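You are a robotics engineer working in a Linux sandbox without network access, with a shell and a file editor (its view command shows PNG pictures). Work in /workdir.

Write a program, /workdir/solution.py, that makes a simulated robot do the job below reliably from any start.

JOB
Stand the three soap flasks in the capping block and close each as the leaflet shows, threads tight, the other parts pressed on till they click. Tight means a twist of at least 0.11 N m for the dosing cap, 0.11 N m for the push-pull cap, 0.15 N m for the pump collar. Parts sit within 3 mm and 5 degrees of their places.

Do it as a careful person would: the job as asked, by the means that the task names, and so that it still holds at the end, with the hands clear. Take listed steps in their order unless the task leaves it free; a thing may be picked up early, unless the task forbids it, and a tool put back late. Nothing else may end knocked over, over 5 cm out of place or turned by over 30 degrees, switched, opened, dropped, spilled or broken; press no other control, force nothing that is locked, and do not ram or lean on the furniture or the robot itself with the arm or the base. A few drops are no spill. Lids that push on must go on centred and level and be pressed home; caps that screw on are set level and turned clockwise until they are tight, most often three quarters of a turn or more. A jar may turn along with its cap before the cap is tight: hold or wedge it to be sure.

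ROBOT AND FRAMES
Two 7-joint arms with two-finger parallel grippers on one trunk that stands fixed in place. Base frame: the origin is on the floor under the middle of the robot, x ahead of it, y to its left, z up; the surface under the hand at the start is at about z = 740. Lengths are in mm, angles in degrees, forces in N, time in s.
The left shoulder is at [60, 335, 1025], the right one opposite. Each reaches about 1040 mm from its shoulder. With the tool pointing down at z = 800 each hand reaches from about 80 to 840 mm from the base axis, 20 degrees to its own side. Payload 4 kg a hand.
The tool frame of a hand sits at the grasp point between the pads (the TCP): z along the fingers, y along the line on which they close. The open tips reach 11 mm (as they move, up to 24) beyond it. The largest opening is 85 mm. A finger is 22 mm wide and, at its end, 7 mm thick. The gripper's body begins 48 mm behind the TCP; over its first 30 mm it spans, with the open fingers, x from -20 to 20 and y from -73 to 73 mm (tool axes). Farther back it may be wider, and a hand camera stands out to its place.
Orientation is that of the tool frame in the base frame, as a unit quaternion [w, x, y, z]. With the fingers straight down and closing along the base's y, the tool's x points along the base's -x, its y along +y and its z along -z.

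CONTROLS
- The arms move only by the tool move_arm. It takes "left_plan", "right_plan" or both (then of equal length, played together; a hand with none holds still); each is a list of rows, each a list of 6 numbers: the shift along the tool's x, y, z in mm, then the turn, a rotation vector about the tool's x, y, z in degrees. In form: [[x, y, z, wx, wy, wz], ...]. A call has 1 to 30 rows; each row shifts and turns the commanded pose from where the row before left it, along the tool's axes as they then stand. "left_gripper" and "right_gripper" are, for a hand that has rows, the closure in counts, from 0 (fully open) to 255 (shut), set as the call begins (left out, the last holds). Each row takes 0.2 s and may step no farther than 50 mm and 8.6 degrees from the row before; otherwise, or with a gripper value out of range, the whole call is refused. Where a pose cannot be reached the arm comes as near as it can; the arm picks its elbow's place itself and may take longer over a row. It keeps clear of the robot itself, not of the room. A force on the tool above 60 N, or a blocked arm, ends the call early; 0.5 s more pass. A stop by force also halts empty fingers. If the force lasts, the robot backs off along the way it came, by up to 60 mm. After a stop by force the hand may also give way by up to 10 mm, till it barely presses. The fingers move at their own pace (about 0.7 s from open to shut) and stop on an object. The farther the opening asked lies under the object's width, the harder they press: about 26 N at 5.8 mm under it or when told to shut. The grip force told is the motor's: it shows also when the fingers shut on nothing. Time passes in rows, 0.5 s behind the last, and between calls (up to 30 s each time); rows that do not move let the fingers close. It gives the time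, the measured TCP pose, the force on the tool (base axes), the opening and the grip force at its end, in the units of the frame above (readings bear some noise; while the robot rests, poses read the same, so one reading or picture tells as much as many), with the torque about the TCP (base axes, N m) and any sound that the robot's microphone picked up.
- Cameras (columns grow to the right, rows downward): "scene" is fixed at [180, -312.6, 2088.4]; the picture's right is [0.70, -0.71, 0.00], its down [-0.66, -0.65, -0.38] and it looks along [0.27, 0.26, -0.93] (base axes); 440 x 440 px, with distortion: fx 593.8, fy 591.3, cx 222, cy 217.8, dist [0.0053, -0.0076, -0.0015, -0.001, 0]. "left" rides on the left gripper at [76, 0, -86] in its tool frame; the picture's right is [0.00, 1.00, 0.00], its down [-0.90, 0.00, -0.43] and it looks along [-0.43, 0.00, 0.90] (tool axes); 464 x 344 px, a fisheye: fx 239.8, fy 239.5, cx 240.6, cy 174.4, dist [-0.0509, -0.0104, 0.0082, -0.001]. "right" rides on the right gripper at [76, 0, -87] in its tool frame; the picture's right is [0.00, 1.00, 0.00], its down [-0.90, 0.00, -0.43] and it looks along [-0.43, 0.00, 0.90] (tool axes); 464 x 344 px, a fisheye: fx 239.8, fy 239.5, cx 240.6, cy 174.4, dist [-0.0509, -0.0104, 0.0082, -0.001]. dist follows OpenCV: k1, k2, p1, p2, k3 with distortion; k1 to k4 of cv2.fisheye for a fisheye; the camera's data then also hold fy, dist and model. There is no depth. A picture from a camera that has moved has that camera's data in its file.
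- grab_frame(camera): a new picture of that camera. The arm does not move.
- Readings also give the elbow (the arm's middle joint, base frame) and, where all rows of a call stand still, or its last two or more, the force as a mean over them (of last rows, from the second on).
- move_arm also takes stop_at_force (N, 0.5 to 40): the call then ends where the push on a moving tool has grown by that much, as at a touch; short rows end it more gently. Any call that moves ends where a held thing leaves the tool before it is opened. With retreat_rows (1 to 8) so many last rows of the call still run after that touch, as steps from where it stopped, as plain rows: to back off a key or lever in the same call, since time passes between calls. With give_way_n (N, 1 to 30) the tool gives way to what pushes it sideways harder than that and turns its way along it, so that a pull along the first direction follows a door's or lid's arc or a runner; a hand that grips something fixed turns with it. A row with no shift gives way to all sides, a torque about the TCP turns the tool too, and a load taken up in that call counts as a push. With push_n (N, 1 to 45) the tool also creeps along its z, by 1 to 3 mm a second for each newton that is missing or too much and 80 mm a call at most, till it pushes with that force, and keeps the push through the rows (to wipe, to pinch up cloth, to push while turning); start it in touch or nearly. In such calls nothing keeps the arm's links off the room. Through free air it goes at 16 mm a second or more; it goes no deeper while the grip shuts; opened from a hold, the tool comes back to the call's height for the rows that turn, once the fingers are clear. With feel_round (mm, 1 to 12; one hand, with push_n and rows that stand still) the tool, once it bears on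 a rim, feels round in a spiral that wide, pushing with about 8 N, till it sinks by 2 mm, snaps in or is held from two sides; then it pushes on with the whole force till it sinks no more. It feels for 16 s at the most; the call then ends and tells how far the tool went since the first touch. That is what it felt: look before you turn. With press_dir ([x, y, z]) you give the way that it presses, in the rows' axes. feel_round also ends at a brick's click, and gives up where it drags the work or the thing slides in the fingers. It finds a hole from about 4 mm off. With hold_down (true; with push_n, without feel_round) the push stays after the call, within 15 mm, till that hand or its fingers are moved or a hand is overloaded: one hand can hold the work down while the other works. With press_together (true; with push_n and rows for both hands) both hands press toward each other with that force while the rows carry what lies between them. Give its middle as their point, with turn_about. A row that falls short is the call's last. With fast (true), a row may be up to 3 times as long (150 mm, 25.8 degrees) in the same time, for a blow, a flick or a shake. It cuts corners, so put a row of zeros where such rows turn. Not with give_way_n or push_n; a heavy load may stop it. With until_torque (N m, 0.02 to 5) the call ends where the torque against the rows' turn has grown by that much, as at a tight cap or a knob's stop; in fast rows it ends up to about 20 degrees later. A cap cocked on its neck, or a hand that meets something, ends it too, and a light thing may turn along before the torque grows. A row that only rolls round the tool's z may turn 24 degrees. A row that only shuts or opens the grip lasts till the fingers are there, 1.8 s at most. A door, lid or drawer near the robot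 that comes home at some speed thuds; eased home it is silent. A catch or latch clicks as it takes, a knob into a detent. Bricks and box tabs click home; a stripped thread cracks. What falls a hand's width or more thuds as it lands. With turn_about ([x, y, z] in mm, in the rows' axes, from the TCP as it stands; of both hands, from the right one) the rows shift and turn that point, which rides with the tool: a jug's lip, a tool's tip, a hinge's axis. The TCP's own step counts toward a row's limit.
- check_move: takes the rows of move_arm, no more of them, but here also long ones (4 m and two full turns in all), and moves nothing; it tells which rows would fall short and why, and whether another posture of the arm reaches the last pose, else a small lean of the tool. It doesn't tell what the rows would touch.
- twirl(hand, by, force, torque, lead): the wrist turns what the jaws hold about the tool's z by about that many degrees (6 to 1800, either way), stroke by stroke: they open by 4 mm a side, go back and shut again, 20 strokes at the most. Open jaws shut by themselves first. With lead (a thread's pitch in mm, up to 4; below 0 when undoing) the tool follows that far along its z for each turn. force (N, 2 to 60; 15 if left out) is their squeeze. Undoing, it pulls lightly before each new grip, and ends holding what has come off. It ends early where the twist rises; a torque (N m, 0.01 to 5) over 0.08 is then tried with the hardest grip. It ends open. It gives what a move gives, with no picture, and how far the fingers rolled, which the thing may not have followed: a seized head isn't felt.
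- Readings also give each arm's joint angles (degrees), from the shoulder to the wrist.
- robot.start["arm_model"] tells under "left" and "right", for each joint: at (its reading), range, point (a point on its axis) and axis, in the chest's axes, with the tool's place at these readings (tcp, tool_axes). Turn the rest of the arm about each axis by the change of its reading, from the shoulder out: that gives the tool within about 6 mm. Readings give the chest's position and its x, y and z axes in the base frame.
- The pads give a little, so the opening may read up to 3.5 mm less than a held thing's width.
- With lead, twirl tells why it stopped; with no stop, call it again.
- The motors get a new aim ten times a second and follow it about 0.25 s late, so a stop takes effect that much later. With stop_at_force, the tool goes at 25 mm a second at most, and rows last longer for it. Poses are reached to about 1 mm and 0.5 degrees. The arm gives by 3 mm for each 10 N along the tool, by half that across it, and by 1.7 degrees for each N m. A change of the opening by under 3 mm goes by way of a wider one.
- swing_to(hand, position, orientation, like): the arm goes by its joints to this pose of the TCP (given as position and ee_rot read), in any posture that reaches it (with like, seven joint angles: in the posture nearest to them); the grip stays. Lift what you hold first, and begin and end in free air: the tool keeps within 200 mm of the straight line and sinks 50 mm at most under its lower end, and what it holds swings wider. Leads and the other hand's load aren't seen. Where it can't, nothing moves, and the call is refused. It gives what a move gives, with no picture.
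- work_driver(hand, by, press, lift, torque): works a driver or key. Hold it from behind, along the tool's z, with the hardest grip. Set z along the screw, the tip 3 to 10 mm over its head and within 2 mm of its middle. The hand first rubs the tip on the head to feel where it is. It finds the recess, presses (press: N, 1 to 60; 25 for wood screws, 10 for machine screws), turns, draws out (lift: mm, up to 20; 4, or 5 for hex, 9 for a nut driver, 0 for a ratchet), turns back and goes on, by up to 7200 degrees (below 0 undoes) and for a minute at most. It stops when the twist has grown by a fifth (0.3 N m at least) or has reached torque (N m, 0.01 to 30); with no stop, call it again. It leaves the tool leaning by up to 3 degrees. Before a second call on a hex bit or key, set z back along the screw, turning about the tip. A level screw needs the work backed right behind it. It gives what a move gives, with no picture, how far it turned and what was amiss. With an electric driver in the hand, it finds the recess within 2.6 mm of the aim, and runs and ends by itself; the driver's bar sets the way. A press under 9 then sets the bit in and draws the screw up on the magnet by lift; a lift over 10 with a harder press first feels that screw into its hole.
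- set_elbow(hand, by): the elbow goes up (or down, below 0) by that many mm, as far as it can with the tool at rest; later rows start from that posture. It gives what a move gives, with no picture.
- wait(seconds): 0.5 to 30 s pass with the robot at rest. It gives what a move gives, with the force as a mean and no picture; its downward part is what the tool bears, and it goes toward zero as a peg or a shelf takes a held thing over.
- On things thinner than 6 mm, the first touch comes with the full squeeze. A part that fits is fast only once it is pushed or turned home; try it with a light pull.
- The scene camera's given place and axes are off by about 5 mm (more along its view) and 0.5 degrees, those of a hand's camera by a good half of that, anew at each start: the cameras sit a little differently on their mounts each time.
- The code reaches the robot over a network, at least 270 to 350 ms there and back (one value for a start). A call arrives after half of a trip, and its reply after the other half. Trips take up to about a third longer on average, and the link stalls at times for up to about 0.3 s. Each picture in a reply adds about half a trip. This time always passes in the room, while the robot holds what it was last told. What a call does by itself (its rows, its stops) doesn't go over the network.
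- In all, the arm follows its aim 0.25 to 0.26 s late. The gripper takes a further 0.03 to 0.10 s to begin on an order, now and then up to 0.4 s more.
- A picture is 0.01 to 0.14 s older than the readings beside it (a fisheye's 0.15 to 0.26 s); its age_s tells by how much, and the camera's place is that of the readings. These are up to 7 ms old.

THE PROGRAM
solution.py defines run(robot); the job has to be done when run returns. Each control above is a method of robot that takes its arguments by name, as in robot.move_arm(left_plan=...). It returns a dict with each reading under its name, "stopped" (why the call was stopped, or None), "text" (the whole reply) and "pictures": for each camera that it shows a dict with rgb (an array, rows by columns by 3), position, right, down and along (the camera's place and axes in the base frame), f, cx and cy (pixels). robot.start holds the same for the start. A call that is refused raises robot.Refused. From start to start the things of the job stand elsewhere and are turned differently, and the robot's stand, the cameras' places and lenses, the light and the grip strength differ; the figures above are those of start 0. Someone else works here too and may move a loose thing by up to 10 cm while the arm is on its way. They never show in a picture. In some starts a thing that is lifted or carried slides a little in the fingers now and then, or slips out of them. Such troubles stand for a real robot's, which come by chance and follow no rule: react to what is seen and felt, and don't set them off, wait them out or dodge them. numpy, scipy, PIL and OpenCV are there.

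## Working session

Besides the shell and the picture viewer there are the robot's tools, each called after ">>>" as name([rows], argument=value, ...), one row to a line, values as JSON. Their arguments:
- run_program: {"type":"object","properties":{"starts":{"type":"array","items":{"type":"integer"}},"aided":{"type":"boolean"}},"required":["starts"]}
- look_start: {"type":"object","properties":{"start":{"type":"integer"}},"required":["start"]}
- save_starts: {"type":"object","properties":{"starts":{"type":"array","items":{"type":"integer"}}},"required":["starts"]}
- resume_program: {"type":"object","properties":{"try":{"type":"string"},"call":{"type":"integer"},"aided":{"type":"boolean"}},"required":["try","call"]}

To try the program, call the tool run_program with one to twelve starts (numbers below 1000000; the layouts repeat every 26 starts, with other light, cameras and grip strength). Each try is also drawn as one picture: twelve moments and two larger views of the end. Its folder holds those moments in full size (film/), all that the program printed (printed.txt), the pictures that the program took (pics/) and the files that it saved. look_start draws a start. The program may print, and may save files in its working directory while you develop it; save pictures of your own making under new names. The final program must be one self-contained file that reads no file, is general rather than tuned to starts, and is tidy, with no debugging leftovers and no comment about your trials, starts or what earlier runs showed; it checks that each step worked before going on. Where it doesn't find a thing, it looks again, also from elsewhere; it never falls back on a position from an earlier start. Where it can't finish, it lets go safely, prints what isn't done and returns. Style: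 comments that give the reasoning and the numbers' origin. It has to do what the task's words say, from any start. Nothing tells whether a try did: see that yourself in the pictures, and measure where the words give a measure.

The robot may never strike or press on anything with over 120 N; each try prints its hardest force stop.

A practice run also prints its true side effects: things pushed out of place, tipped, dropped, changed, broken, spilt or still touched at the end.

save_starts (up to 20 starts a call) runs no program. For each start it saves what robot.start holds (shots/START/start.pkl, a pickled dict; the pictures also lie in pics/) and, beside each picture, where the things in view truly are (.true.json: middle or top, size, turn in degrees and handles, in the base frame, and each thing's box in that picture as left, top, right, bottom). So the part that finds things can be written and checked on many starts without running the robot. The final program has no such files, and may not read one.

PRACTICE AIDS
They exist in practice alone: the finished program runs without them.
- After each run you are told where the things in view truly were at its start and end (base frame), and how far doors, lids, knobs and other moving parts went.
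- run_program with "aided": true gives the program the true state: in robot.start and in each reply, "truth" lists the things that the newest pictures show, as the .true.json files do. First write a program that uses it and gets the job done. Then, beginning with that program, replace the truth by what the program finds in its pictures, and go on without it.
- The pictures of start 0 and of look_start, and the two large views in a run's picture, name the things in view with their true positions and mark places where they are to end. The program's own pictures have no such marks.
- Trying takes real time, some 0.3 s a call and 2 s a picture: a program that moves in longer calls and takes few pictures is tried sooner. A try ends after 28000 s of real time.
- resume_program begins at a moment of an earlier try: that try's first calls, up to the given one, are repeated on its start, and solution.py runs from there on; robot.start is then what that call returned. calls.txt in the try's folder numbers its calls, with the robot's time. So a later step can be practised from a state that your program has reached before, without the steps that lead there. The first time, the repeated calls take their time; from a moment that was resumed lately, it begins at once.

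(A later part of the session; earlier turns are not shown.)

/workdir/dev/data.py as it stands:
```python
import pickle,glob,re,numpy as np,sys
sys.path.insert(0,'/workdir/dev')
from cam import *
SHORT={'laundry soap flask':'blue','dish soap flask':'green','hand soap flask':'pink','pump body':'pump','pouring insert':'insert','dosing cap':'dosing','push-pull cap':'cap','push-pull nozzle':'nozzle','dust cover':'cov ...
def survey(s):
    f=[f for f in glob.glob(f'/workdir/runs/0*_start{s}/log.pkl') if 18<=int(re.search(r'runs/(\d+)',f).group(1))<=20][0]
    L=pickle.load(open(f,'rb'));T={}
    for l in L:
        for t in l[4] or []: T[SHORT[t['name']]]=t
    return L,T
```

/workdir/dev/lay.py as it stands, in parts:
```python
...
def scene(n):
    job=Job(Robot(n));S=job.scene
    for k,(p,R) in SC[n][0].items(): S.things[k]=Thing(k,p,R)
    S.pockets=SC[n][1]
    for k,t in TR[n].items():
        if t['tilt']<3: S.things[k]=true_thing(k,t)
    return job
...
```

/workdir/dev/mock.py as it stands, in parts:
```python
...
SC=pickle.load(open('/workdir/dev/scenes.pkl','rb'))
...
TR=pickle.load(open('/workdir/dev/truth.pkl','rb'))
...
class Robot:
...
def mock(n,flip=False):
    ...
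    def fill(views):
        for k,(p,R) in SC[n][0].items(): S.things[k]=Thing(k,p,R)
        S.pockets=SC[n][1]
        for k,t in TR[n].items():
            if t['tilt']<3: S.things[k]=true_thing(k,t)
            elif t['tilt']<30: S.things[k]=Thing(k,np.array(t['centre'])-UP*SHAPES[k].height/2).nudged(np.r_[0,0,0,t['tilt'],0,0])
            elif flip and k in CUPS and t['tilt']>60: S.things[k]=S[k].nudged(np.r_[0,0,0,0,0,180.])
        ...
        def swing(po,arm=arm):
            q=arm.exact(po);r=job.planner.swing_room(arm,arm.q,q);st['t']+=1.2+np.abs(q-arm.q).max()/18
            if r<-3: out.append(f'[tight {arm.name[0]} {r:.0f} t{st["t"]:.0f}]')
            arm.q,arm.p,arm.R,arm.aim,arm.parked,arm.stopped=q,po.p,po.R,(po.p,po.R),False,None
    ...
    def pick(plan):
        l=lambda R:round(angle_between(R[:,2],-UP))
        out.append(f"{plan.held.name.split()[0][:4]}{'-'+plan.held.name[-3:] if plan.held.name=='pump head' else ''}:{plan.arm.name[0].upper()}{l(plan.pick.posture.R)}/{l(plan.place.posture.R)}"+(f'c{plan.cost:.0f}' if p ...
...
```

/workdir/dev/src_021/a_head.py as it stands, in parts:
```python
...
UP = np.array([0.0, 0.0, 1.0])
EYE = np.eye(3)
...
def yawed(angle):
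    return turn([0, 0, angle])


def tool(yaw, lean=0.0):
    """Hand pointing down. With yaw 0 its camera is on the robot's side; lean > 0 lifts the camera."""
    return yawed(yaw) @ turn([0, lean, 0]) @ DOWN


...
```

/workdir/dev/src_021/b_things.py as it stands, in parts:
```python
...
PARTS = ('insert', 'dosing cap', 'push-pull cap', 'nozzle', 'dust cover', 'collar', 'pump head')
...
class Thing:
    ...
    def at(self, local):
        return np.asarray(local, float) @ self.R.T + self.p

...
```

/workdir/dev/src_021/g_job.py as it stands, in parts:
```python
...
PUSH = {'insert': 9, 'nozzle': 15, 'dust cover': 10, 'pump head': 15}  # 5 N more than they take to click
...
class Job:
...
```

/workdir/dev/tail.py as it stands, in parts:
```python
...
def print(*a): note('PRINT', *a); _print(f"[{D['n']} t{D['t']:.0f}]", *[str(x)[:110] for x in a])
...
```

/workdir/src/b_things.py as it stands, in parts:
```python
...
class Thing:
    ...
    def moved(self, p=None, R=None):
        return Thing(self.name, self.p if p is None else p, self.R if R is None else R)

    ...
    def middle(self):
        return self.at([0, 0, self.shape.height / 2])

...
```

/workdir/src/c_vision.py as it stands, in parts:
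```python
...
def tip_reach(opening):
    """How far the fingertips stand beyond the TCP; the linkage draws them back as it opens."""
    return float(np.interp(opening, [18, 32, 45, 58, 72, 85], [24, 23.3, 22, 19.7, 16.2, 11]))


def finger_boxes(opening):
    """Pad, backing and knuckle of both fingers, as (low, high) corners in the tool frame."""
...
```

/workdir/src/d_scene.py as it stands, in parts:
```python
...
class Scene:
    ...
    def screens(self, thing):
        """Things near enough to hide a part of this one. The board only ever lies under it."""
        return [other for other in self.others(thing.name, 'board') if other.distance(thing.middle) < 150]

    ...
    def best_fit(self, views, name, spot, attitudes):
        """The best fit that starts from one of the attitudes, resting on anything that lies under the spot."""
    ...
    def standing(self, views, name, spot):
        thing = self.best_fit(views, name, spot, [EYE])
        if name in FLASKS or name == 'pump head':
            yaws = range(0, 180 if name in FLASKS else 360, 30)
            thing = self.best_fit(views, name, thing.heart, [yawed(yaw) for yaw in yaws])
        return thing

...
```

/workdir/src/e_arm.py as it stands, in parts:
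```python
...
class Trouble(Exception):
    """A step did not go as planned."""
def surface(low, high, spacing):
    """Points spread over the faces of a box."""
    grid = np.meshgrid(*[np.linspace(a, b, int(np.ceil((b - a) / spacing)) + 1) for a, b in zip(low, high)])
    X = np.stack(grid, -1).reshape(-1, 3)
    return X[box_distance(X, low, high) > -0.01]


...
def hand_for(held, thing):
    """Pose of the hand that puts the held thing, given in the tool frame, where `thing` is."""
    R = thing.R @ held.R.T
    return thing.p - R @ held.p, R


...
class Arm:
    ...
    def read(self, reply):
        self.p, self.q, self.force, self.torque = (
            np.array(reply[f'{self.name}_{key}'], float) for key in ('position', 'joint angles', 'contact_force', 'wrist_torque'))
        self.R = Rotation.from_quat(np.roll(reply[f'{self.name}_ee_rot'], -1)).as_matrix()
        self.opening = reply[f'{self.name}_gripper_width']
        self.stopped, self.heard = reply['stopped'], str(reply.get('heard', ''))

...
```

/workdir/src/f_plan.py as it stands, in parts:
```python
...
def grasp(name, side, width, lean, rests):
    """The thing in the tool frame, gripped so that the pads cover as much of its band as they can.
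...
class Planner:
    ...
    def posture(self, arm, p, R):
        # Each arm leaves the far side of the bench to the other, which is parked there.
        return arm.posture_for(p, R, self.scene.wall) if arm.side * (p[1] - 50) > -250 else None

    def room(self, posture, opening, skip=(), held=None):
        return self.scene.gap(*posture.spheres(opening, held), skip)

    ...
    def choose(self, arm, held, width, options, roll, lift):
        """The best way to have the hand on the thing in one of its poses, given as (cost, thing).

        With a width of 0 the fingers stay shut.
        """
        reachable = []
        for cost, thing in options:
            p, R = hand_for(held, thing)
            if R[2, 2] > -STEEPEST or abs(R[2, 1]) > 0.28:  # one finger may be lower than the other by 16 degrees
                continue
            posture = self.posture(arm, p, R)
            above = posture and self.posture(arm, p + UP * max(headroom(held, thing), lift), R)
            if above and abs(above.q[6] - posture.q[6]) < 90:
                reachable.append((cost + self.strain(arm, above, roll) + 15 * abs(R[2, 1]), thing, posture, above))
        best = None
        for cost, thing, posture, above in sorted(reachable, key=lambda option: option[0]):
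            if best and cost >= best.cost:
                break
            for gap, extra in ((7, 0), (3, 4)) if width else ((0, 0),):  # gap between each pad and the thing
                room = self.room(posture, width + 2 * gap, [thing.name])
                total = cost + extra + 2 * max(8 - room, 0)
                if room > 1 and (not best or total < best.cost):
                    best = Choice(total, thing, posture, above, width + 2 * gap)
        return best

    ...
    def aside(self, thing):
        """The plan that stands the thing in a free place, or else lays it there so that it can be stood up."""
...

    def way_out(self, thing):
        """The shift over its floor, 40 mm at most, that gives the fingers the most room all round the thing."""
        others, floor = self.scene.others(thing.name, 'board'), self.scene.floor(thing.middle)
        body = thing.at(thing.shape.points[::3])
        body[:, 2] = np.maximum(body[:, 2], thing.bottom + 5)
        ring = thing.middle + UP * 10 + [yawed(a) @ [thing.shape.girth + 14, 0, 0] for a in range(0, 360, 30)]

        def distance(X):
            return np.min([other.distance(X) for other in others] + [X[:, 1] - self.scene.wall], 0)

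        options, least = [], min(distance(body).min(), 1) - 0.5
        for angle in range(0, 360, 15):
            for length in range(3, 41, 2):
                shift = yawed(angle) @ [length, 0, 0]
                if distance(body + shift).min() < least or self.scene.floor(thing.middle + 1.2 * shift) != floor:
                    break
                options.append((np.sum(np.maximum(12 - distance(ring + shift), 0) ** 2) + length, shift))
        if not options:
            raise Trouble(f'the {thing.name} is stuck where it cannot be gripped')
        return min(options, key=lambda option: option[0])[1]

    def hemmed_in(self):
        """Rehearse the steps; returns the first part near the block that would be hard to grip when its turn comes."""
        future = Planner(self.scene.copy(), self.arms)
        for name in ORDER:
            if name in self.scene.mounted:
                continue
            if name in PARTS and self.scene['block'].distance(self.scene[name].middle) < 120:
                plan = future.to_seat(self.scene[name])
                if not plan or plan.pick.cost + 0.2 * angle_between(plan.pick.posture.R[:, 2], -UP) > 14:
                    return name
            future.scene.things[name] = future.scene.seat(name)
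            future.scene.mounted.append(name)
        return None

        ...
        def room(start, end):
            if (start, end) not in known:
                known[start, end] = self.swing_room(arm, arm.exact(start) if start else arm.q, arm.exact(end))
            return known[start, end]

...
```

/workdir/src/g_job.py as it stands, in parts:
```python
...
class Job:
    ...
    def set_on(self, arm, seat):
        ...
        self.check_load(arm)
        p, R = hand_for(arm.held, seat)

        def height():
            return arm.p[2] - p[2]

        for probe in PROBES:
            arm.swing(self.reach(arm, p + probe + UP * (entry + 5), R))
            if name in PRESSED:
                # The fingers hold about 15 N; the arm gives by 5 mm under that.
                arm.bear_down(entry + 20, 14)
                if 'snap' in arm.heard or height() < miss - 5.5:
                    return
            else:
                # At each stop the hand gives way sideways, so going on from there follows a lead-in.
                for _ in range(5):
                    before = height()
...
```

```bash
cd /workdir && cat dev/build.sh dev/tail.py dev/tr.sh dev/mock.py dev/looks.py dev/vis.py dev/model.py
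```

```text
#!/bin/bash
# build.sh [dev files...]
cd /workdir; cat src/?_*.py > solution.py
for f in "$@"; do cat dev/$f.py >> solution.py; done
python -c "compile(open('solution.py').read(),'s','exec')" && wc -l solution.py


# ======== DEV ONLY
import pickle, sys, time, traceback
np.set_printoptions(precision=1, suppress=True, linewidth=200)
LONG = {'laundry soap flask': 'blue flask', 'dish soap flask': 'green flask', 'hand soap flask': 'pink flask', 'pump body': 'pump',
        'pouring insert': 'insert', 'push-pull nozzle': 'nozzle', 'pump collar': 'collar', 'closure board': 'board', 'closure leaflet': 'leaflet'}
D = dict(looks=[], lines=[], t=0, n=0, truth={}, job=None, step='')
def note(*a): D['lines'].append(f"{D['n']} t{D['t']:.0f} " + ' '.join(str(x) for x in a))
def true_thing(n, t):
    c = np.array(t['centre'], float); R = yawed(t['yaw'])
    if n == 'pump head': R = yawed(t['yaw'] - 90); c = c - R @ [9.5, 0, 0]
    if n == 'board': return Thing(n, [c[0], c[1], 740], yawed(t['yaw'] + 90))
    if n == 'leaflet': R = yawed(t['yaw'] + 90); return Thing(n, np.r_[c[:2], 740] - R @ [96, 0, 0], R)
    return Thing(n, np.r_[c[:2], c[2] - SHAPES[n].height / 2 if t['tilt'] > 1 else t['foot_top_z'][0]], R)
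class Spy:
    def __init__(s, robot): s.r = robot; s.Refused = robot.Refused; s.start = robot.start
    def __getattr__(s, k):
        def f(**a):
            D['n'] += 1
            try: r = getattr(s.r, k)(**a)
            except s.Refused as e: note('REFUSED', k, e); raise
            if k == 'grab_frame':
                D['pic'] = r['pictures'][a['camera']]; D['seen'] = {LONG.get(t['name'], t['name']): t for t in r.get('truth') or []}; D['truth'].update(D['seen'])
                return r
            D['t'] = r['t']; h = a.get('hand') or ('left' if 'left_plan' in a else 'right')
            fr = sys._getframe(); who = []
            while fr:
                if fr.f_code.co_name not in ('f', 'call', 'follow', 'swing', 'slide') and not fr.f_code.co_name.startswith('_'): who.append(fr.f_code.co_name)
                fr = fr.f_back
            arm = D['job'].arms[h == 'right']
            note(' .', k[:2], h[0], '<'.join(who[:2]), len(a.get(h + '_plan', [])), r[h + '_position'], 'e', np.array(r[h + '_position']) - arm.aim[0], 'F', r[h + '_contact_force'], 'Tz', r[h + '_wrist_torque'][2],
                 'w', r[h + '_gripper_width'], r[h + '_gripper_force'], r.get('heard', ''), str(r['stopped'] or '')[:110], '' if 'like' not in a or np.abs(np.array(a['like']) - r[h + '_joint angles']).max() < 10 else ('POSTURE', np.array(a['like']), r[h + '_joint angles']))
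            return r
        return f
_look0 = Arm.look
def _look(arm):
    v = _look0(arm); tag = sys._getframe(1).f_code.co_name; S = D['job'].scene; pic = dict(D['pic'])
    pic['rgb'] = cv2.imencode('.png', pic['rgb'])[1]
    D['looks'].append(dict(tag=tag, step=D['step'], n=D['n'], arm=arm.name, pic=pic, p=arm.p, R=arm.R, opening=arm.opening, truth=D['seen'], mount=arm.camera.mount, cast=arm.camera.cast,
                           held=arm.held and (arm.held.name, arm.held.p, arm.held.R), scene={k: (t.p, t.R, t.match) for k, t in S.things.items()}, mounted=list(S.mounted), pockets=S.pockets))
    n = arm.held.name if arm.held else D['step']
    if n in D['seen'] and n in S.things and tag != 'overview':
        t = D['seen'][n]; b = arm.load() if arm.held else S[n]; e = true_thing(n, t).p - b.p if t['tilt'] < 30 else np.array(t['centre']) - b.middle
        note('LOOK', tag, n, 'true-belief', e, 'tool', e @ arm.R, 'tilt', t['tilt'], 'yaw', t['yaw'], 'foot', t['foot_top_z'][0])
    return v
Arm.look = _look
def _wrap(cls, name, before=None, after=None):
    f = getattr(cls, name)
    def _g(s, *a, **k):
        if before: before(s, *a)
        r = f(s, *a, **k)
        if after: after(s, r, *a)
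        return r
    setattr(cls, name, _g)
def _step(job, name): D['step'] = name; note('== MOUNT', name)
_wrap(Job, 'mount', _step)
def _plan(job, plan):
    D['step'] = plan.held.name
    note('PICK', plan.held.name, plan.arm.name, 'lean %.0f/%.0f cost %.0f open %.0f' % (angle_between(plan.pick.posture.R[:, 2], -UP), angle_between(plan.place.posture.R[:, 2], -UP), plan.cost, plan.pick.opening), 'from', plan.pick.thing.p, 'tilt %.0f' % plan.pick.thing.tilt, 'to', plan.place.thing.p, 'held', plan.held.p)
_wrap(Job, 'pick', _plan)
def _tracked(S, r, name, *a):
    t = D['seen'].get(name) if 'seen' in D else None
    note('TRACK', name, r and ('match %.2f' % r.match), (r and t and t['tilt'] < 30) and ('err', r.p - true_thing(name, t).p))
_wrap(Scene, 'track', None, _tracked)
_wrap(Job, 'resistance', None, lambda job, r, *a: note('TORQUE %.2f' % r))
_wrap(Job, 'twist', None, lambda job, r, *a: abs(r) > 6 and note('TWIST %.0f' % r))
_print = print
def print(*a): note('PRINT', *a); _print(f"[{D['n']} t{D['t']:.0f}]", *[str(x)[:110] for x in a])
_init0 = Job.__init__
def _init(job, robot): D['job'] = job; _init0(job, robot)
Job.__init__ = _init
_run0 = run
def run(robot):
    t0 = time.process_time()
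    try: _run0(Spy(robot))
    except Exception: print(traceback.format_exc()[-100:]); note(traceback.format_exc())
    finally:
        note('END cpu %.0f' % (time.process_time() - t0))
        open('trace.txt', 'w').write('\n'.join(D['lines']) + '\n'); pickle.dump(D['looks'], open('looks.pkl', 'wb'))
#!/bin/bash
# tr.sh run start from to
awk -v a=$3 -v b=$4 '$1+0>=a && $1+0<=b' /workdir/runs/$1_start$2/trace.txt | sed 's/stopped in row \([0-9]*\) ([a-z]* hand): /STOP\1 /; s/the force on the tool changed.*/force/; s/  */ /g; s/, / /g; s/true-belief/tb/' | cut -c1-${5:-170}
"kinematic mock: runs the job on the fitted scenes, no pictures"
import os;os.environ['OMP_NUM_THREADS']=os.environ['OPENBLAS_NUM_THREADS']='1'
import sys,glob,pickle,time
exec(''.join(open(f).read() for f in sorted(glob.glob('/workdir/src/?_*.py'))))
sys.path.insert(0,'/workdir/dev')
import data
np.set_printoptions(precision=1,suppress=True,linewidth=170)
NAME={'blue':'blue flask','green':'green flask','pink':'pink flask','pump':'pump','insert':'insert','dosing':'dosing cap','cap':'push-pull cap','nozzle':'nozzle','cover':'dust cover','collar':'collar','head':'pump head','board':'board','leaflet':'leaflet'}
SC=pickle.load(open('/workdir/dev/scenes.pkl','rb'))
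if not os.path.exists('/workdir/dev/truth.pkl'): pickle.dump({s:{NAME[k]:t for k,t in data.survey(s)[1].items()} for s in range(26)},open('/workdir/dev/truth.pkl','wb'))
TR=pickle.load(open('/workdir/dev/truth.pkl','rb'))
def true_thing(n,t):
    c=np.array(t['centre'],float);R=yawed(t['yaw'])
    if n=='pump head': R=yawed(t['yaw']-90); c=c-R@[9.5,0,0]
    if n=='board': return Thing(n,[c[0],c[1],740],yawed(t['yaw']+90))
    if n=='leaflet': R=yawed(t['yaw']+90); return Thing(n,np.r_[c[:2],740]-R@[96,0,0],R)
    return Thing(n,np.r_[c[:2],t['foot_top_z'][0]],R)
class Robot:
    class Refused(Exception): pass
    def __init__(s,n): s.start=pickle.load(open(f'/workdir/shots/{n}/start.pkl','rb'))
def mock(n,flip=False):
    job=Job(Robot(n));S=job.scene;out=[];st={'t':0,'min':99}
    def fill(views):
        for k,(p,R) in SC[n][0].items(): S.things[k]=Thing(k,p,R)
        S.pockets=SC[n][1]
        for k,t in TR[n].items():
            if t['tilt']<3: S.things[k]=true_thing(k,t)
            elif t['tilt']<30: S.things[k]=Thing(k,np.array(t['centre'])-UP*SHAPES[k].height/2).nudged(np.r_[0,0,0,t['tilt'],0,0])
            elif flip and k in CUPS and t['tilt']>60: S.things[k]=S[k].nudged(np.r_[0,0,0,0,0,180.])
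    fill(0);S.survey=fill;S.track=lambda name,views:S[name]
    for arm in job.arms:
        def swing(po,arm=arm):
            q=arm.exact(po);r=job.planner.swing_room(arm,arm.q,q);st['t']+=1.2+np.abs(q-arm.q).max()/18
            if r<-3: out.append(f'[tight {arm.name[0]} {r:.0f} t{st["t"]:.0f}]')
            arm.q,arm.p,arm.R,arm.aim,arm.parked,arm.stopped=q,po.p,po.R,(po.p,po.R),False,None
        def follow(poses,arm=arm,**o):
            st['t']+=1+.2*len(poses);arm.aim=arm.p,arm.R=poses[-1];arm.parked=False;arm.stopped=None
            if 'stop_at_force' in o and arm.held and arm.held.name in PUSH: arm.aim=arm.p,arm.R=arm.p+UP*16,arm.R
            elif 'stop_at_force' in o and arm.held: arm.aim=arm.p,arm.R=arm.p+UP*8,arm.R
            po=arm.posture_for(arm.p,arm.R,-900)
            if po is None: out.append(f'[noik {arm.name[0]} {arm.p}]')
            else: arm.q=arm.exact(po)
            arm.heard='snap'
            if 'until_torque' in o:
                st['turn']=st.get('turn',0)+8*len(poses)
                if st['turn']>540: st['turn']=0;arm.stopped='x'
            arm.torque=np.array([0,0,.5])
            return False
        def so(w,arm=arm): st['t']+=1.3;arm.opening=w
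        arm.swing,arm.follow,arm.set_opening,arm.look=swing,follow,so,lambda:None
    def grip(arm,held,width): arm.held=held;arm.opening=width
    job.grip=grip;globals()['balance']=lambda *a:0
    pk=job.pick
    def pick(plan):
        l=lambda R:round(angle_between(R[:,2],-UP))
        out.append(f"{plan.held.name.split()[0][:4]}{'-'+plan.held.name[-3:] if plan.held.name=='pump head' else ''}:{plan.arm.name[0].upper()}{l(plan.pick.posture.R)}/{l(plan.place.posture.R)}"+(f'c{plan.cost:.0f}' if plan.cost>22 else '')+('' if plan.place.thing.p[2]>745 and plan.place.thing.tilt<3 else '*'));return pk(plan)
    job.pick=pick;job.recover=lambda n:(_ for _ in ()).throw(Trouble('stop'));globals()['print']=lambda *a:out.append('<'+str(a[0])[:70]+'>')
    t0=time.time()
    try: job.do()
    except Trouble as e: out.append(f'FAIL {e}')
    return f'{n}: '+' '.join(out)+f' | t{st["t"]:.0f} cpu{time.time()-t0:.0f}'
if __name__=='__main__':
    from multiprocessing import Pool
    ss=[int(a) for a in sys.argv[1:]] or range(26)
    for r in Pool(2).imap(mock,ss): sys.stdout.write(r+'\n')
import os;os.environ['OMP_NUM_THREADS']=os.environ['OPENBLAS_NUM_THREADS']='1'
from vis import *
import glob
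cv2.setNumThreads(1)
def looks(run,s,tags=None):
    L=pickle.load(open(f'/workdir/runs/{run}_start{s}/looks.pkl','rb'));cams={}
    last={l['arm']:l for l in L}
    for l in L:
        if tags and l['tag'] not in tags: continue
        pic=dict(l['pic']);pic['rgb']=cv2.imdecode(pic['rgb'],1)
        if l['arm'] not in cams:
            c=cams[l['arm']]=Camera(pic);c.mount=last[l['arm']]['mount'];c.cast=last[l['arm']]['cast']
        l['view']=View(cams[l['arm']],pic,l['p'],l['R'],l['opening']);l['s']=s
        S=Scene();S.mounted=l['mounted'];S.pockets=l['pockets']
        for k,(p,R,m) in l['scene'].items(): S.things[k]=Thing(k,p,R);S[k].match=m
        l['S']=S
        yield l
def starts(run): return sorted(int(f.split('start')[1].split('/')[0]) for f in glob.glob(f'/workdir/runs/{run}_start*/looks.pkl'))
import sys;sys.path.insert(0,'/workdir/dev')
from data import *
import show,time,os
exec(''.join(open(f'/workdir/src/{f}.py').read() for f in ('a_head','b_things','c_vision','d_scene')))
np.set_printoptions(precision=2,suppress=True,linewidth=170)
NAME={'blue':'blue flask','green':'green flask','pink':'pink flask','pump':'pump','insert':'insert','dosing':'dosing cap','cap':'push-pull cap','nozzle':'nozzle','cover':'dust cover','collar':'collar','head':'pump head','board':'board','leaflet':'leaflet'}
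def qR(q): return Rotation.from_quat([q[1],q[2],q[3],q[0]]).as_matrix()
def mkviews(L,cams=None,bal=True):
    cams=cams or {};V=[]
    for n,c,p,r,T in L:
        if c=='scene': continue
        if c not in cams: cams[c]=Camera(p)
        v=View(cams[c],p,np.array(r[c+'_position']),qR(r[c+'_ee_rot']),r[c+'_gripper_width']);v.name=n;v.hand=c;v.truth={NAME[SHORT[t['name']]]:t for t in T or []};V.append(v)
    if bal:
        for c in cams: balance(cams[c],[v for v in V if v.hand==c])
    return V,cams
def true_thing(n,t):
    c=np.array(t['centre'],float);R=yawed(t['yaw'])
    if n=='pump head': R=yawed(t['yaw']-90); c=c-R@[9.5,0,0]
    if n=='board': return Thing(n,[c[0],c[1],740],yawed(t['yaw']+90))
    if n=='leaflet': R=yawed(t['yaw']+90); return Thing(n,np.r_[c[:2],740]-R@[96,0,0],R)
    return Thing(n,np.r_[c[:2],t['foot_top_z'][0]],R)
def load(s):
    L,T=survey(s);V,cams=mkviews(L)
    return V,cams,{NAME[k]:t for k,t in T.items()}
def crop(v,t,half=None,n=150,mode='rgb',draw=True):
    o=Outline(v,t,0);half=half or 0.75*max(t.shape.height,2*t.shape.radius)
    g=np.linspace(-half,half,n);X,Y=np.meshgrid(g,g)
    P=o.eye+np.dstack([X,Y,np.full_like(X,o.range)])@o.axes.T
    uv=v.pixels(P).astype('f4')
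    src=v.rgb/v.camera.cast if mode=='rgb' else np.dstack([v.likeness(t.shape.colour)*255]*3)
    src=src*np.where(v.clear,1,0.6)[...,None]+np.where(v.clear,0,1)[...,None]*np.array([0,0,50])
    im=np.clip(cv2.remap(src.astype('f4'),uv[...,0],uv[...,1],cv2.INTER_CUBIC),0,255).astype('u1')
    if draw:
        o.xy=np.c_[X.ravel(),Y.ravel()];d=o.distance(t).reshape(n,n)
        im[(np.abs(d)<half/n)&((np.add(*np.indices((n,n)))//3)%2==0)]=(255,0,255)
    return im
MODEL={'left': {'at': [-1.4, 20.22, -21.31, 79.66, 7.29, 81.47, 160.2], 'range': [[-175.0, 175.0], [-126.0, 126.0], [-175.0, 175.0], [2.0, 145.0], [-175.0, 175.0], [-117.0, 117.0], [-175.0, 175.0]], 'point': [[60.0, 330.0, -128.4], [59.9, 335.4, 0.0], [132.4, 343.5, 197.4], [203.0, 339.3, 395.6], [395.0, 263.5, 365.5], [493.5, 227.9, 349.8], [493.4, 227.7, 182.4]], 'axis': [[0.0, 0.0, -1.0], [-0.0244, 0.9997, 0.0], [0.3455, 0.0084, 0.9384], [0.3182, 0.9397, -0.1256], [0.9305, -0.3349, -0.1483], [0.3386, 0.9409, -0.0001], [-0.0001, 0.0, -1.0]], 'slides': [False, False, False, False, False, False, False], 'tcp': [493.4, 227.7, 40.3], 'tool_axes': [[-1.0, 0.0, 0.0001], [0.0, 1.0, 0.0], [-0.0001, 0.0, -1.0]]}, 'right': {'at': [-11.86, 30.71, -49.7, 77.84, 23.17, 81.85, 143.0], 'range': [[-175.0, 175.0], [-126.0, 126.0], [-175.0, 175.0], [2.0, 145.0], [-175.0, 175.0], [-117.0, 117.0], [-175.0, 175.0]], 'point': [[60.0, -330.0, -128.4], [58.9, -335.3, 0.0], [162.7, -363.6, 180.9], [264.7, -380.8, 364.2], [426.2, -251.7, 337.1], [509.8, -188.5, 322.1], [509.7, -188.3, 154.6]], 'axis': [[0.0, 0.0, 1.0], [0.2055, 0.9787, 0.0], [-0.4999, 0.105, -0.8597], [-0.5087, 0.7678, 0.3895], [-0.7905, -0.5958, 0.1419], [-0.6018, 0.7986, 0.0001], [0.0001, 0.0, 1.0]], 'slides': [False, False, False, False, False, False, False], 'tcp':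 [509.7, -188.3, 12.6], 'tool_axes': [[-1.0, 0.0, 0.0001], [0.0, 1.0, 0.0], [-0.0001, 0.0, -1.0]]}}
```

```bash
cd /workdir && cat dev/ev1.py dev/v1.py dev/v2.py dev/show.py; ls shots | head -50; ls runs/021_start4
```

```text
import os;os.environ['OMP_NUM_THREADS']=os.environ['OPENBLAS_NUM_THREADS']='1'
from vis import *
cv2.setNumThreads(1)
def one(s):
    t0=time.time();V,cams,T=load(s);S=Scene();dbg=[];f=S.settle
    def g(*a):
        r=f(*a)
        if r.name=='pump': return r
        u,l=S.debug;dbg.append((s,r.name,T[r.name]['tilt'],u.match,l.match,l.tilt));return r
    S.settle=g;S.survey(V);del S.settle;S.dbg=dbg;S.mounts={c:cams[c].mount for c in cams}
    out=[]
    for n,t in S.things.items():
        if n not in T: continue
        g=true_thing(n,T[n]);e=(t.middle-(np.array(T[n]['centre']) if T[n]['tilt']>5 else g.middle));ye=float(wrap(heading(t.R[:,0])-heading(g.R[:,0])))
        if 'flask' in n: ye=(ye+90)%180-90
        if n=='pump' or n in PARTS and n!='pump head': ye=0
        out.append((s,n,e,ye,t.match,T[n]['tilt'],t.tilt))
    b=S['block']
    return out,(s,b.p[:2],heading(b.R[:,0]),b.match,list(S.pockets.values()),time.time()-t0),S
if __name__=='__main__':
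    from multiprocessing import Pool
    ss=[int(a) for a in sys.argv[1:]] or range(26)
    R=Pool(2).map(one,ss)
    pickle.dump({r[1][0]:({n:(t.p,t.R) for n,t in r[2].things.items()},r[2].pockets) for r in R},open('scenes.pkl','wb'))
    B=np.array([[(b[1][0]+15)%50-25,(b[1][1]+25)%50-25,b[2],b[3],b[4][0]-b[4][2]] for _,b,_ in R]);print('block',B.mean(0),B.std(0),B.min(0),'time',np.mean([r[1][-1] for r in R]))
    A=[o for r in R for o in r[0]]
    for n in dict.fromkeys(a[1] for a in A):
        B=[a for a in A if a[1]==n];lim=12 if n=='leaflet' else 2.5
        bad=[a for a in B if np.abs(a[2]).max()>lim or abs(a[3])>6 or min(abs(a[5]-a[6]),abs(180-a[5]-a[6]) if n in CUPS else 99)>8];G=[a for a in B if not any(a is b for b in bad)]
        if G: print(f"{n:14}",'mean',np.mean([a[2] for a in G],0),'sd',np.std([a[2] for a in G],0),'yaw %.1f %.1f'%(np.mean([a[3] for a in G]),np.std([a[3] for a in G])),'match %.2f %.2f'%(min(a[4] for a in G),np.mean([a[4] for a in G])))
        for a in bad[:4]: print('    BAD',n,a[0],a[2].round(),round(a[3]),'m%.2f'%a[4],'tilt',a[5],round(a[6]))
    D=[d for r in R for d in r[2].dbg]
    for d in D:
        if d[2]>3 or d[4]-d[3]>-.02: print('   tilt?',d[0],d[1],d[2],'%.2f %.2f %.0f'%d[3:])
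    M=pickle.load(open('mounts.pkl','rb'));X=np.array([0,0,170.])
    for c in('left','right'):
        d=np.array([r[2].mounts[c]-M[r[1][0]][c] for r in R]);e=d[:,:3]+np.cross(np.radians(d[:,3:]),X)
        print(c,'cal err mean',e.mean(0),'sd',e.std(0),'max',np.abs(e).max(0))
from looks import *
names=sys.argv[2].split(',');tag=sys.argv[1];ims=[]
for name in names:
  a=[];b=[]
  for s in starts('021')[:int(sys.argv[3]) if len(sys.argv)>3 else 10]:
    for l in looks('021',s,[tag]):
        if l['step']==name and name in l['truth']:
            t=true_thing(name,l['truth'][name]);v=l['view']
            if name=='pump': t=Thing('pump',t.p);half=28;c=Thing('collar',t.p+UP*88);
            else: half=None;c=t
            im=crop(v,c,half,n=130,draw=False);a.append(show.label(im,s));v.likeness(t.shape.colour);c.shape=type(c.shape)(t.shape.colour,c.shape.pieces);b.append(crop(v,c,half,n=130,mode='l',draw=name!='pump'));break
  ims+=[np.vstack([np.hstack(a),np.hstack(b)])]
show.save(ims,1)
from looks import *
tag=sys.argv[1];ims=[]
for s in map(int,sys.argv[2].split(',')):
    seen=set()
    for l in looks('021',s,[tag]):
        name=l['step']
        if name in seen or name in('blue flask','pink flask'): continue
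        seen.add(name);v=l['view']
        im=np.clip(v.rgb/v.camera.cast,0,255).astype('u1')[60:330,150:330]
        ims.append(show.label(cv2.resize(im,None,fx=.85,fy=.85,interpolation=cv2.INTER_AREA),f'{s} {name}'))
show.save(ims,9)
import sys,pickle,cv2,numpy as np,fnmatch
sys.path.insert(0,'/workdir/dev')
from cam import *
def grid(ims,n):
    h=max(i.shape[0] for i in ims);w=max(i.shape[1] for i in ims)
    ims=[np.pad(i,((0,h-i.shape[0]),(0,w-i.shape[1]),(0,0))) for i in ims]
    while len(ims)%n: ims.append(ims[0]*0)
    return np.vstack([np.hstack(ims[i:i+n]) for i in range(0,len(ims),n)])
def save(ims,n,f='a'): cv2.imwrite(f'/workdir/dev/{f}.png',grid(ims,n)[...,::-1])
def virtual(p,c,half,s):
    "pinhole view toward c, upright, s mm per px at c"
    c=np.array(c,float);d=c-p['position'];d/=np.linalg.norm(d)
    r=np.cross(d,[0,0,1.]);r/=np.linalg.norm(r);dn=np.cross(d,r)
    g=np.arange(-half,half+1e-6,s);U,V=np.meshgrid(g,g)
    uv=project(p,c+U[...,None]*r+V[...,None]*dn).astype('f4')
    return cv2.remap(p['rgb'],uv[...,0],uv[...,1],cv2.INTER_CUBIC)
def label(im,t):
    im=np.ascontiguousarray(im);cv2.putText(im,str(t),(3,14),0,0.45,(255,255,0),1);return im
def plane(p,o,eu,ev,u0,u1,v0,v1,s,step=10):
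    U,V=np.meshgrid(np.arange(u0,u1,s),np.arange(v1,v0,-s))
    uv=project(p,np.array(o,float)+U[...,None]*np.array(eu,float)+V[...,None]*np.array(ev,float)).astype('f4')
    im=cv2.remap(p['rgb'],uv[...,0],uv[...,1],cv2.INTER_CUBIC)
    im=(255*(im/255.)**0.7).astype('u1')
    ov=im.copy()
    for u in range(int(np.ceil(u0/step))*step,int(u1),step):
        cv2.line(ov,(int(round((u-u0)/s)),0),(int(round((u-u0)/s)),9999),(255,0,0) if u else (0,0,255),1); cv2.putText(im,str(u),(int((u-u0)/s)+1,im.shape[0]-3),0,0.3,(0,0,255),1)
    for v in range(int(np.ceil(v0/step))*step,int(v1),step):
        cv2.line(ov,(0,int(round((v1-v)/s))),(9999,int(round((v1-v)/s))),(255,0,0) if v else (0,0,255),1); cv2.putText(im,str(v),(1,int((v1-v)/s)-1),0,0.3,(0,0,255),1)
    return cv2.addWeighted(im,0.7,ov,0.3,0)
0
1
10
11
12
13
14
15
16
17
18
19
2
20
21
22
23
24
25
3
4
5
6
7
8
9
calls.txt
film
film.png
looks.pkl
pics
printed.txt
solution.py
trace.txt
```

```bash
cd /workdir && python - <<'E'
s=open('dev/mock.py').read()
s=s.replace("""    fill(0);S.survey=fill;S.track=lambda name,views:S[name]""","""        for t in S.things.values(): t.match=1.
    S.survey=fill;S.track=lambda name,views:S[name];S.refine=lambda *a:out.append('ex:'+a[0][:4]);job.check_load=lambda arm:0""")
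s=s.replace("in PUSH","in PRESSED").replace("def swing(po,arm=arm):","def swing(po,halvings=2,arm=arm):")
s=s.replace("job.recover=lambda n:(_ for _ in ()).throw(Trouble('stop'))","job.search=lambda :(_ for _ in ()).throw(KeyError('stop'));dr=job.drag;job.drag=lambda n:(out.append('DRAG'),dr(n))")
s=s.replace("except Trouble as e: out.append","except (Trouble,KeyError) as e: out.append")
s=s.replace("""            return False
        def so""","""            return 'stop_at_force' in o and arm.opening==0
        def so""")
open('dev/mock.py','w').write(s)
E
dev/build.sh tail && time python dev/mock.py 0 1 9 13 14 17 2>&1 | tail -30
```

```text
1917 solution.py
0: FAIL 'block' | t4 cpu0
1: FAIL 'block' | t4 cpu0
9: FAIL 'block' | t4 cpu0
13: FAIL 'block' | t4 cpu0
14: FAIL 'block' | t4 cpu0
17: FAIL 'block' | t4 cpu0
real	0m1.013s
user	0m0.689s
sys	0m0.140s
```

```bash
cd /workdir && sed -i 's/^    S.survey=fill;S.track/    fill(0);S.survey=fill;S.track/' dev/mock.py && time python dev/mock.py 0 1 9 13 14 17 2>&1 | tail -30
```

```text
0: blue:L0/0 gree:L0/0 pink:L0/0 inse:L0/0 dosi:R24/24 push:L0/0 nozz:L0/0 dust:L0/0 pump:R12/12 coll:R12/12 pump-ead:R12/12 | t555 cpu22
1: ex:push ex:dust nozz:R12/12* blue:L0/0 gree:L0/0 pink:L0/0 inse:R36/36 dosi:R24/24 push:L24/24 nozz:L0/0 dust:R16/0* ex:dust dust:L44/46* ex:dust dust:L0/0 pump:R12/12 coll:R12/12 pump-ead:L12/12 | t810 cpu27
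9: ex:nozz DRAG ex:nozz DRAG ex:nozz DRAG ex:nozz DRAG ex:nozz DRAG ex:nozz DRAG ex:nozz DRAG ex:nozz DRAG ex:nozz DRAG ex:nozz DRAG ex:nozz blue:L0/0 DRAG <green flask: there is no room to touch the nozzle> FAIL 'stop' | t670 cpu263
13: ex:nozz blue:L0/0 gree:L0/0 pink:L0/0 inse:L0/0 dosi:R24/24 push:L12/12 nozz:R14/0c24* nozz:L0/0 dust:L0/0 pump:R12/12 coll:R24/24 pump-ead:L12/12 | t663 cpu44
14: ex:push ex:nozz push:R2/12c24* ex:push blue:L0/0 gree:L0/0 pink:L0/0 inse:L0/0 dosi:L0/0 push:L0/0 nozz:L12/12 dust:L12/12 pump:R12/12 coll:R36/36 pump-ead:R0/0 | t684 cpu42
17: ex:nozz ex:dust ex:coll pump-ead:R24/24* blue:L0/0 gree:L12/12 pink:L0/0* pink:R0/0 inse:L12/12 dosi:L12/12 push:R24/24 nozz:R25/56* ex:nozz nozz:R12/12 [tight r -8 t596] dust:R12/12 pump:R12/12 coll:R5/12* ex:coll coll:R12/12 pump-ead:R12/12 | t860 cpu56
real	4m45.711s
user	7m27.377s
sys	0m0.624s
```

```bash
cd /workdir && cat > /tmp/t9.py <<'E'
import sys;sys.path.insert(0,'/workdir/dev')
from mock import *
job=Job(Robot(9));S=job.scene;P=job.planner
for k,(p,R) in SC[9][0].items(): S.things[k]=Thing(k,p,R)
S.pockets=SC[9][1]
n=S['nozzle'];b=S['block'];print(n.p,n.tilt,(n.p-b.p)@b.R,TR[9]['nozzle'])
for i in range(3):
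    t0=time.time();sh=P.way_out(n);print(sh,time.time()-t0)
    n=S['nozzle']=n.moved(n.p+sh);print((n.p-b.p)@b.R)
    t0=time.time();pl=P.aside(n);print(pl and pl.cost,time.time()-t0)
n=S['nozzle']=n.moved(b.at([0,0,8]))
pl=P.aside(n);print(pl and (pl.cost,pl.pick.opening,pl.held.p))
for h in (0,7):
  held,l=grasp('nozzle',0,18,0,[(n,n.bottom+3.5+h)]);print(held.p,l)
  p,R=hand_for(held,n);po=P.posture(job.arms[0],p,R);print(P.room(po,24,['nozzle']),P.room(po,22,['nozzle']))
E
python /tmp/t9.py
```

```text
[613.7  38.6 747.5] 0.00011460937348835132 [  2.9 -11.    7.5] {'name': 'push-pull nozzle', 'centre': [615.0, 40.0, 757.0], 'size': [18.0, 18.0, 18.0], 'yaw': -147.0, 'tilt': 0, 'foot_top_z': [748.0, 766.0]}
[-10.6  10.6   0. ] 0.7733786106109619
[-7.7 -0.4  7.5]
None 10.244747161865234
[7. 0. 0.] 0.8387434482574463
[-0.7 -0.4  7.5]
None 10.589263200759888
[-7.  0.  0.] 0.9140005111694336
[-7.7 -0.4  7.5]
None 10.72823429107666
(np.float64(19.223714593169387), 24, array([ 0.,  0., 28.]))
[ 0.  0. 28.] 13
1.3255046158951131 2.323302920130743
[ 0.  0. 35.] 6
1.325504578112497 2.3233028823481305
```

```bash
cd /workdir && python - <<'E'
s=open('src/f_plan.py').read()
a=s.index('    def way_out(');b=s.index('    def hemmed_in(')
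s=s[:a]+'''    def way_out(self, thing):
        """The shift over its floor, 40 mm at most, that gives the fingers the most room on two sides of the thing."""
        others, floor, width = self.scene.screens(thing), self.scene.floor(thing.middle), 2 * thing.shape.girth + 6
        body = thing.at(thing.shape.points[::3])
        body[:, 2] = np.maximum(body[:, 2], floor + 5)
        fingers = np.vstack([surface(*box, 11) for box in finger_boxes(width)]) - UP * tip_reach(width)
        hands = np.array([fingers @ (self.scene['block'].R @ tool(yaw)).T for yaw in range(0, 180, 15)])
        hands += np.r_[thing.middle[:2], floor + 4]

        def distance(X):
            return np.min([other.distance(X) for other in others] + [X[..., 1] - self.scene.wall], 0)

        options, least = [], min(distance(body).min(), 1) - 0.5
        for angle in range(0, 360, 15):
            for length in range(2, 41):
                shift = yawed(angle) @ [length, 0, 0]
                if distance(body + shift).min() < least or self.scene.floor(thing.middle + 1.2 * shift) != floor:
                    break
                options.append((0.1 * length - min(distance(hands + shift).min(1).max(), 10), shift))
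        if not options:
            raise Trouble(f'the {thing.name} is stuck where it cannot be gripped')
        return min(options, key=lambda option: option[0])[1]

'''+s[b:]
s=s.replace("((7, 0), (3, 4)) if width","((7, 0), (3.5, 4), (2, 10)) if width")
open('src/f_plan.py','w').write(s)
s=open('src/d_scene.py').read()
s=s.replace("thing = self.best_fit(views, name, spot, [EYE])","thing = self.best_fit(views, name, spot, [self['block'].R])  # square to the block, so that a grasp can be too")
open('src/d_scene.py','w').write(s)
s=open('dev/mock.py').read()
s=s.replace("        for t in S.things.values(): t.match=1.","""        for t in S.things.values():
            t.match=1.
            if t.tilt<1 and t.name in PARTS and t.name!='pump head': t.R=S['block'].R""")
open('dev/mock.py','w').write(s)
E
dev/build.sh tail && time python dev/mock.py 9 3 10 18 2>&1 | tail -30
```

```text
1919 solution.py
9: ex:nozz DRAG ex:nozz nozz:R0/0* blue:L0/0 gree:L12/12 pink:L0/0 inse:L0/0 dosi:L0/0 push:R12/12 nozz:L0/0 dust:R46/46 [tight r -3 t505] pump:R12/12 coll:R0/0 pump-ead:R0/0 | t679 cpu112
3: ex:dosi blue:L0/0 gree:L0/0 pink:R0/0 inse:R12/12 dosi:R21/18* ex:dosi dosi:R44/46* ex:dosi dosi:L0/0 push:R12/12 nozz:R24/24 dust:R12/12 pump:R12/12 coll:R0/0 pump-ead:R0/0 | t696 cpu47
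10: ex:inse ex:pump nozz:R24/24* blue:L0/0 gree:L0/0 pink:R0/0 inse:L22/0* ex:inse inse:L44/46* ex:inse inse:L0/0 dosi:L0/0 push:L24/24 nozz:L0/0 dust:R24/24 pump:R12/12 coll:R12/12 pump-ead:R12/12 | t772 cpu46
18: ex:dosi ex:push inse:R12/12* nozz:R12/12* blue:L0/0 gree:L0/0 pink:R0/0 inse:L0/0 dosi:R2/0* ex:dosi dosi:L44/46* ex:dosi dosi:L0/0 push:R12/12 nozz:L0/0 dust:L0/0 pump:R12/12 coll:R12/12 pump-ead:R46/46c25 | t826 cpu48
real	2m22.926s
user	4m6.493s
sys	0m0.785s
```

>>> run_program(starts=[9,3], aided=true)

```text
start 9: the program ran to its end; ended at 1691 s after 591 calls; force stops 0; side effects: none; picture: runs/022_start9/film.png
truly, at the start (base frame, mm): laundry soap flask middle [420.0, 357.0, 800.0], turned -125.0 degrees; dish soap flask middle [760.0, 431.0, 800.0], turned -143.0 degrees; hand soap flask middle [597.0, 453.0, 800.0], turned -94.0 degrees; pump body middle [701.0, -309.0, 811.0], turned -90.0 degrees; pouring insert middle [696.0, 27.0, 753.0], turned 49.0 degrees; dosing cap middle [435.0, -168.0, 760.0], turned 16.0 degrees; push-pull cap middle [535.0, -388.0, 758.0], turned 151.0 degrees; push-pull nozzle middle [615.0, 40.0, 757.0], turned -147.0 degrees; dust cover middle [857.0, -158.0, 754.0], turned 52.0 degrees; pump collar middle [461.0, 88.0, 749.0], turned -27.0 degrees; pump head middle [693.0, -446.0, 752.0], turned -65.0 degrees; closure board middle [633.0, -247.0, 789.0], turned -90.0 degrees
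truly, at the end (base frame, mm): laundry soap flask middle [610.0, 136.0, 808.0], turned -90.0 degrees; dish soap flask middle [611.0, 51.0, 808.0], turned 90.0 degrees; hand soap flask middle [610.0, -35.0, 808.0], turned -90.0 degrees; pump body middle [611.0, -34.0, 841.0], turned -59.0 degrees; dosing cap middle [610.0, 136.0, 874.0], turned -122.0 degrees; push-pull cap middle [611.0, 51.0, 871.0], turned -42.0 degrees; push-pull nozzle middle [611.0, 51.0, 885.0], turned -160.0 degrees; dust cover middle [611.0, 51.0, 886.0], turned 109.0 degrees; pump collar middle [610.0, -35.0, 864.0], turned 122.0 degrees; pump head middle [601.0, -34.0, 899.0], turned -90.0 degrees; closure board middle [632.0, -247.0, 789.0], turned -90.0 degrees
[106 t378] blue flask: the fingers met something on the way down to the nozzle
[143 t495] blue flask: a place is out of reach
[591 t1691] The three flasks stand in the block and are closed.

start 3: the program ran to its end; ended at 1395 s after 663 calls; force stops 0; side effects: none; picture: runs/022_start3/film.png
truly, at the start (base frame, mm): laundry soap flask middle [598.0, 317.0, 800.0], turned 62.0 degrees; dish soap flask middle [606.0, 217.0, 800.0], turned -32.0 degrees; hand soap flask middle [550.0, -37.0, 800.0], turned -91.0 degrees; pump body middle [751.0, -359.0, 811.0], turned -90.0 degrees; pouring insert middle [545.0, -354.0, 753.0], turned -146.0 degrees; dosing cap middle [836.0, -314.0, 757.0], turned 83.0 degrees; push-pull cap middle [649.0, -293.0, 768.0], turned -105.0 degrees; push-pull nozzle middle [601.0, -79.0, 749.0], turned -126.0 degrees; dust cover middle [502.0, -177.0, 754.0], turned 75.0 degrees; pump collar middle [593.0, -475.0, 749.0], turned -101.0 degrees; pump head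 middle [445.0, -90.0, 752.0], turned 110.0 degrees; closure board middle [683.0, -297.0, 789.0], turned -90.0 degrees; closure leaflet middle [816.0, 69.0, 873.0], turned -88.0 degrees
truly, at the end (base frame, mm): 
[226 t525] dosing cap: the dosing cap would not go on
[312 t702] dosing cap: the dosing cap would not go on
[398 t870] dosing cap: the dosing cap would not go on
[484 t1041] dosing cap: the dosing cap would not go on
[570 t1211] dosing cap: the dosing cap would not go on
[656 t1380] dosing cap: the dosing cap would not go on
[663 t1395] Not done: dosing cap, push-pull cap, nozzle, dust cover, pump, collar, pump head.
```

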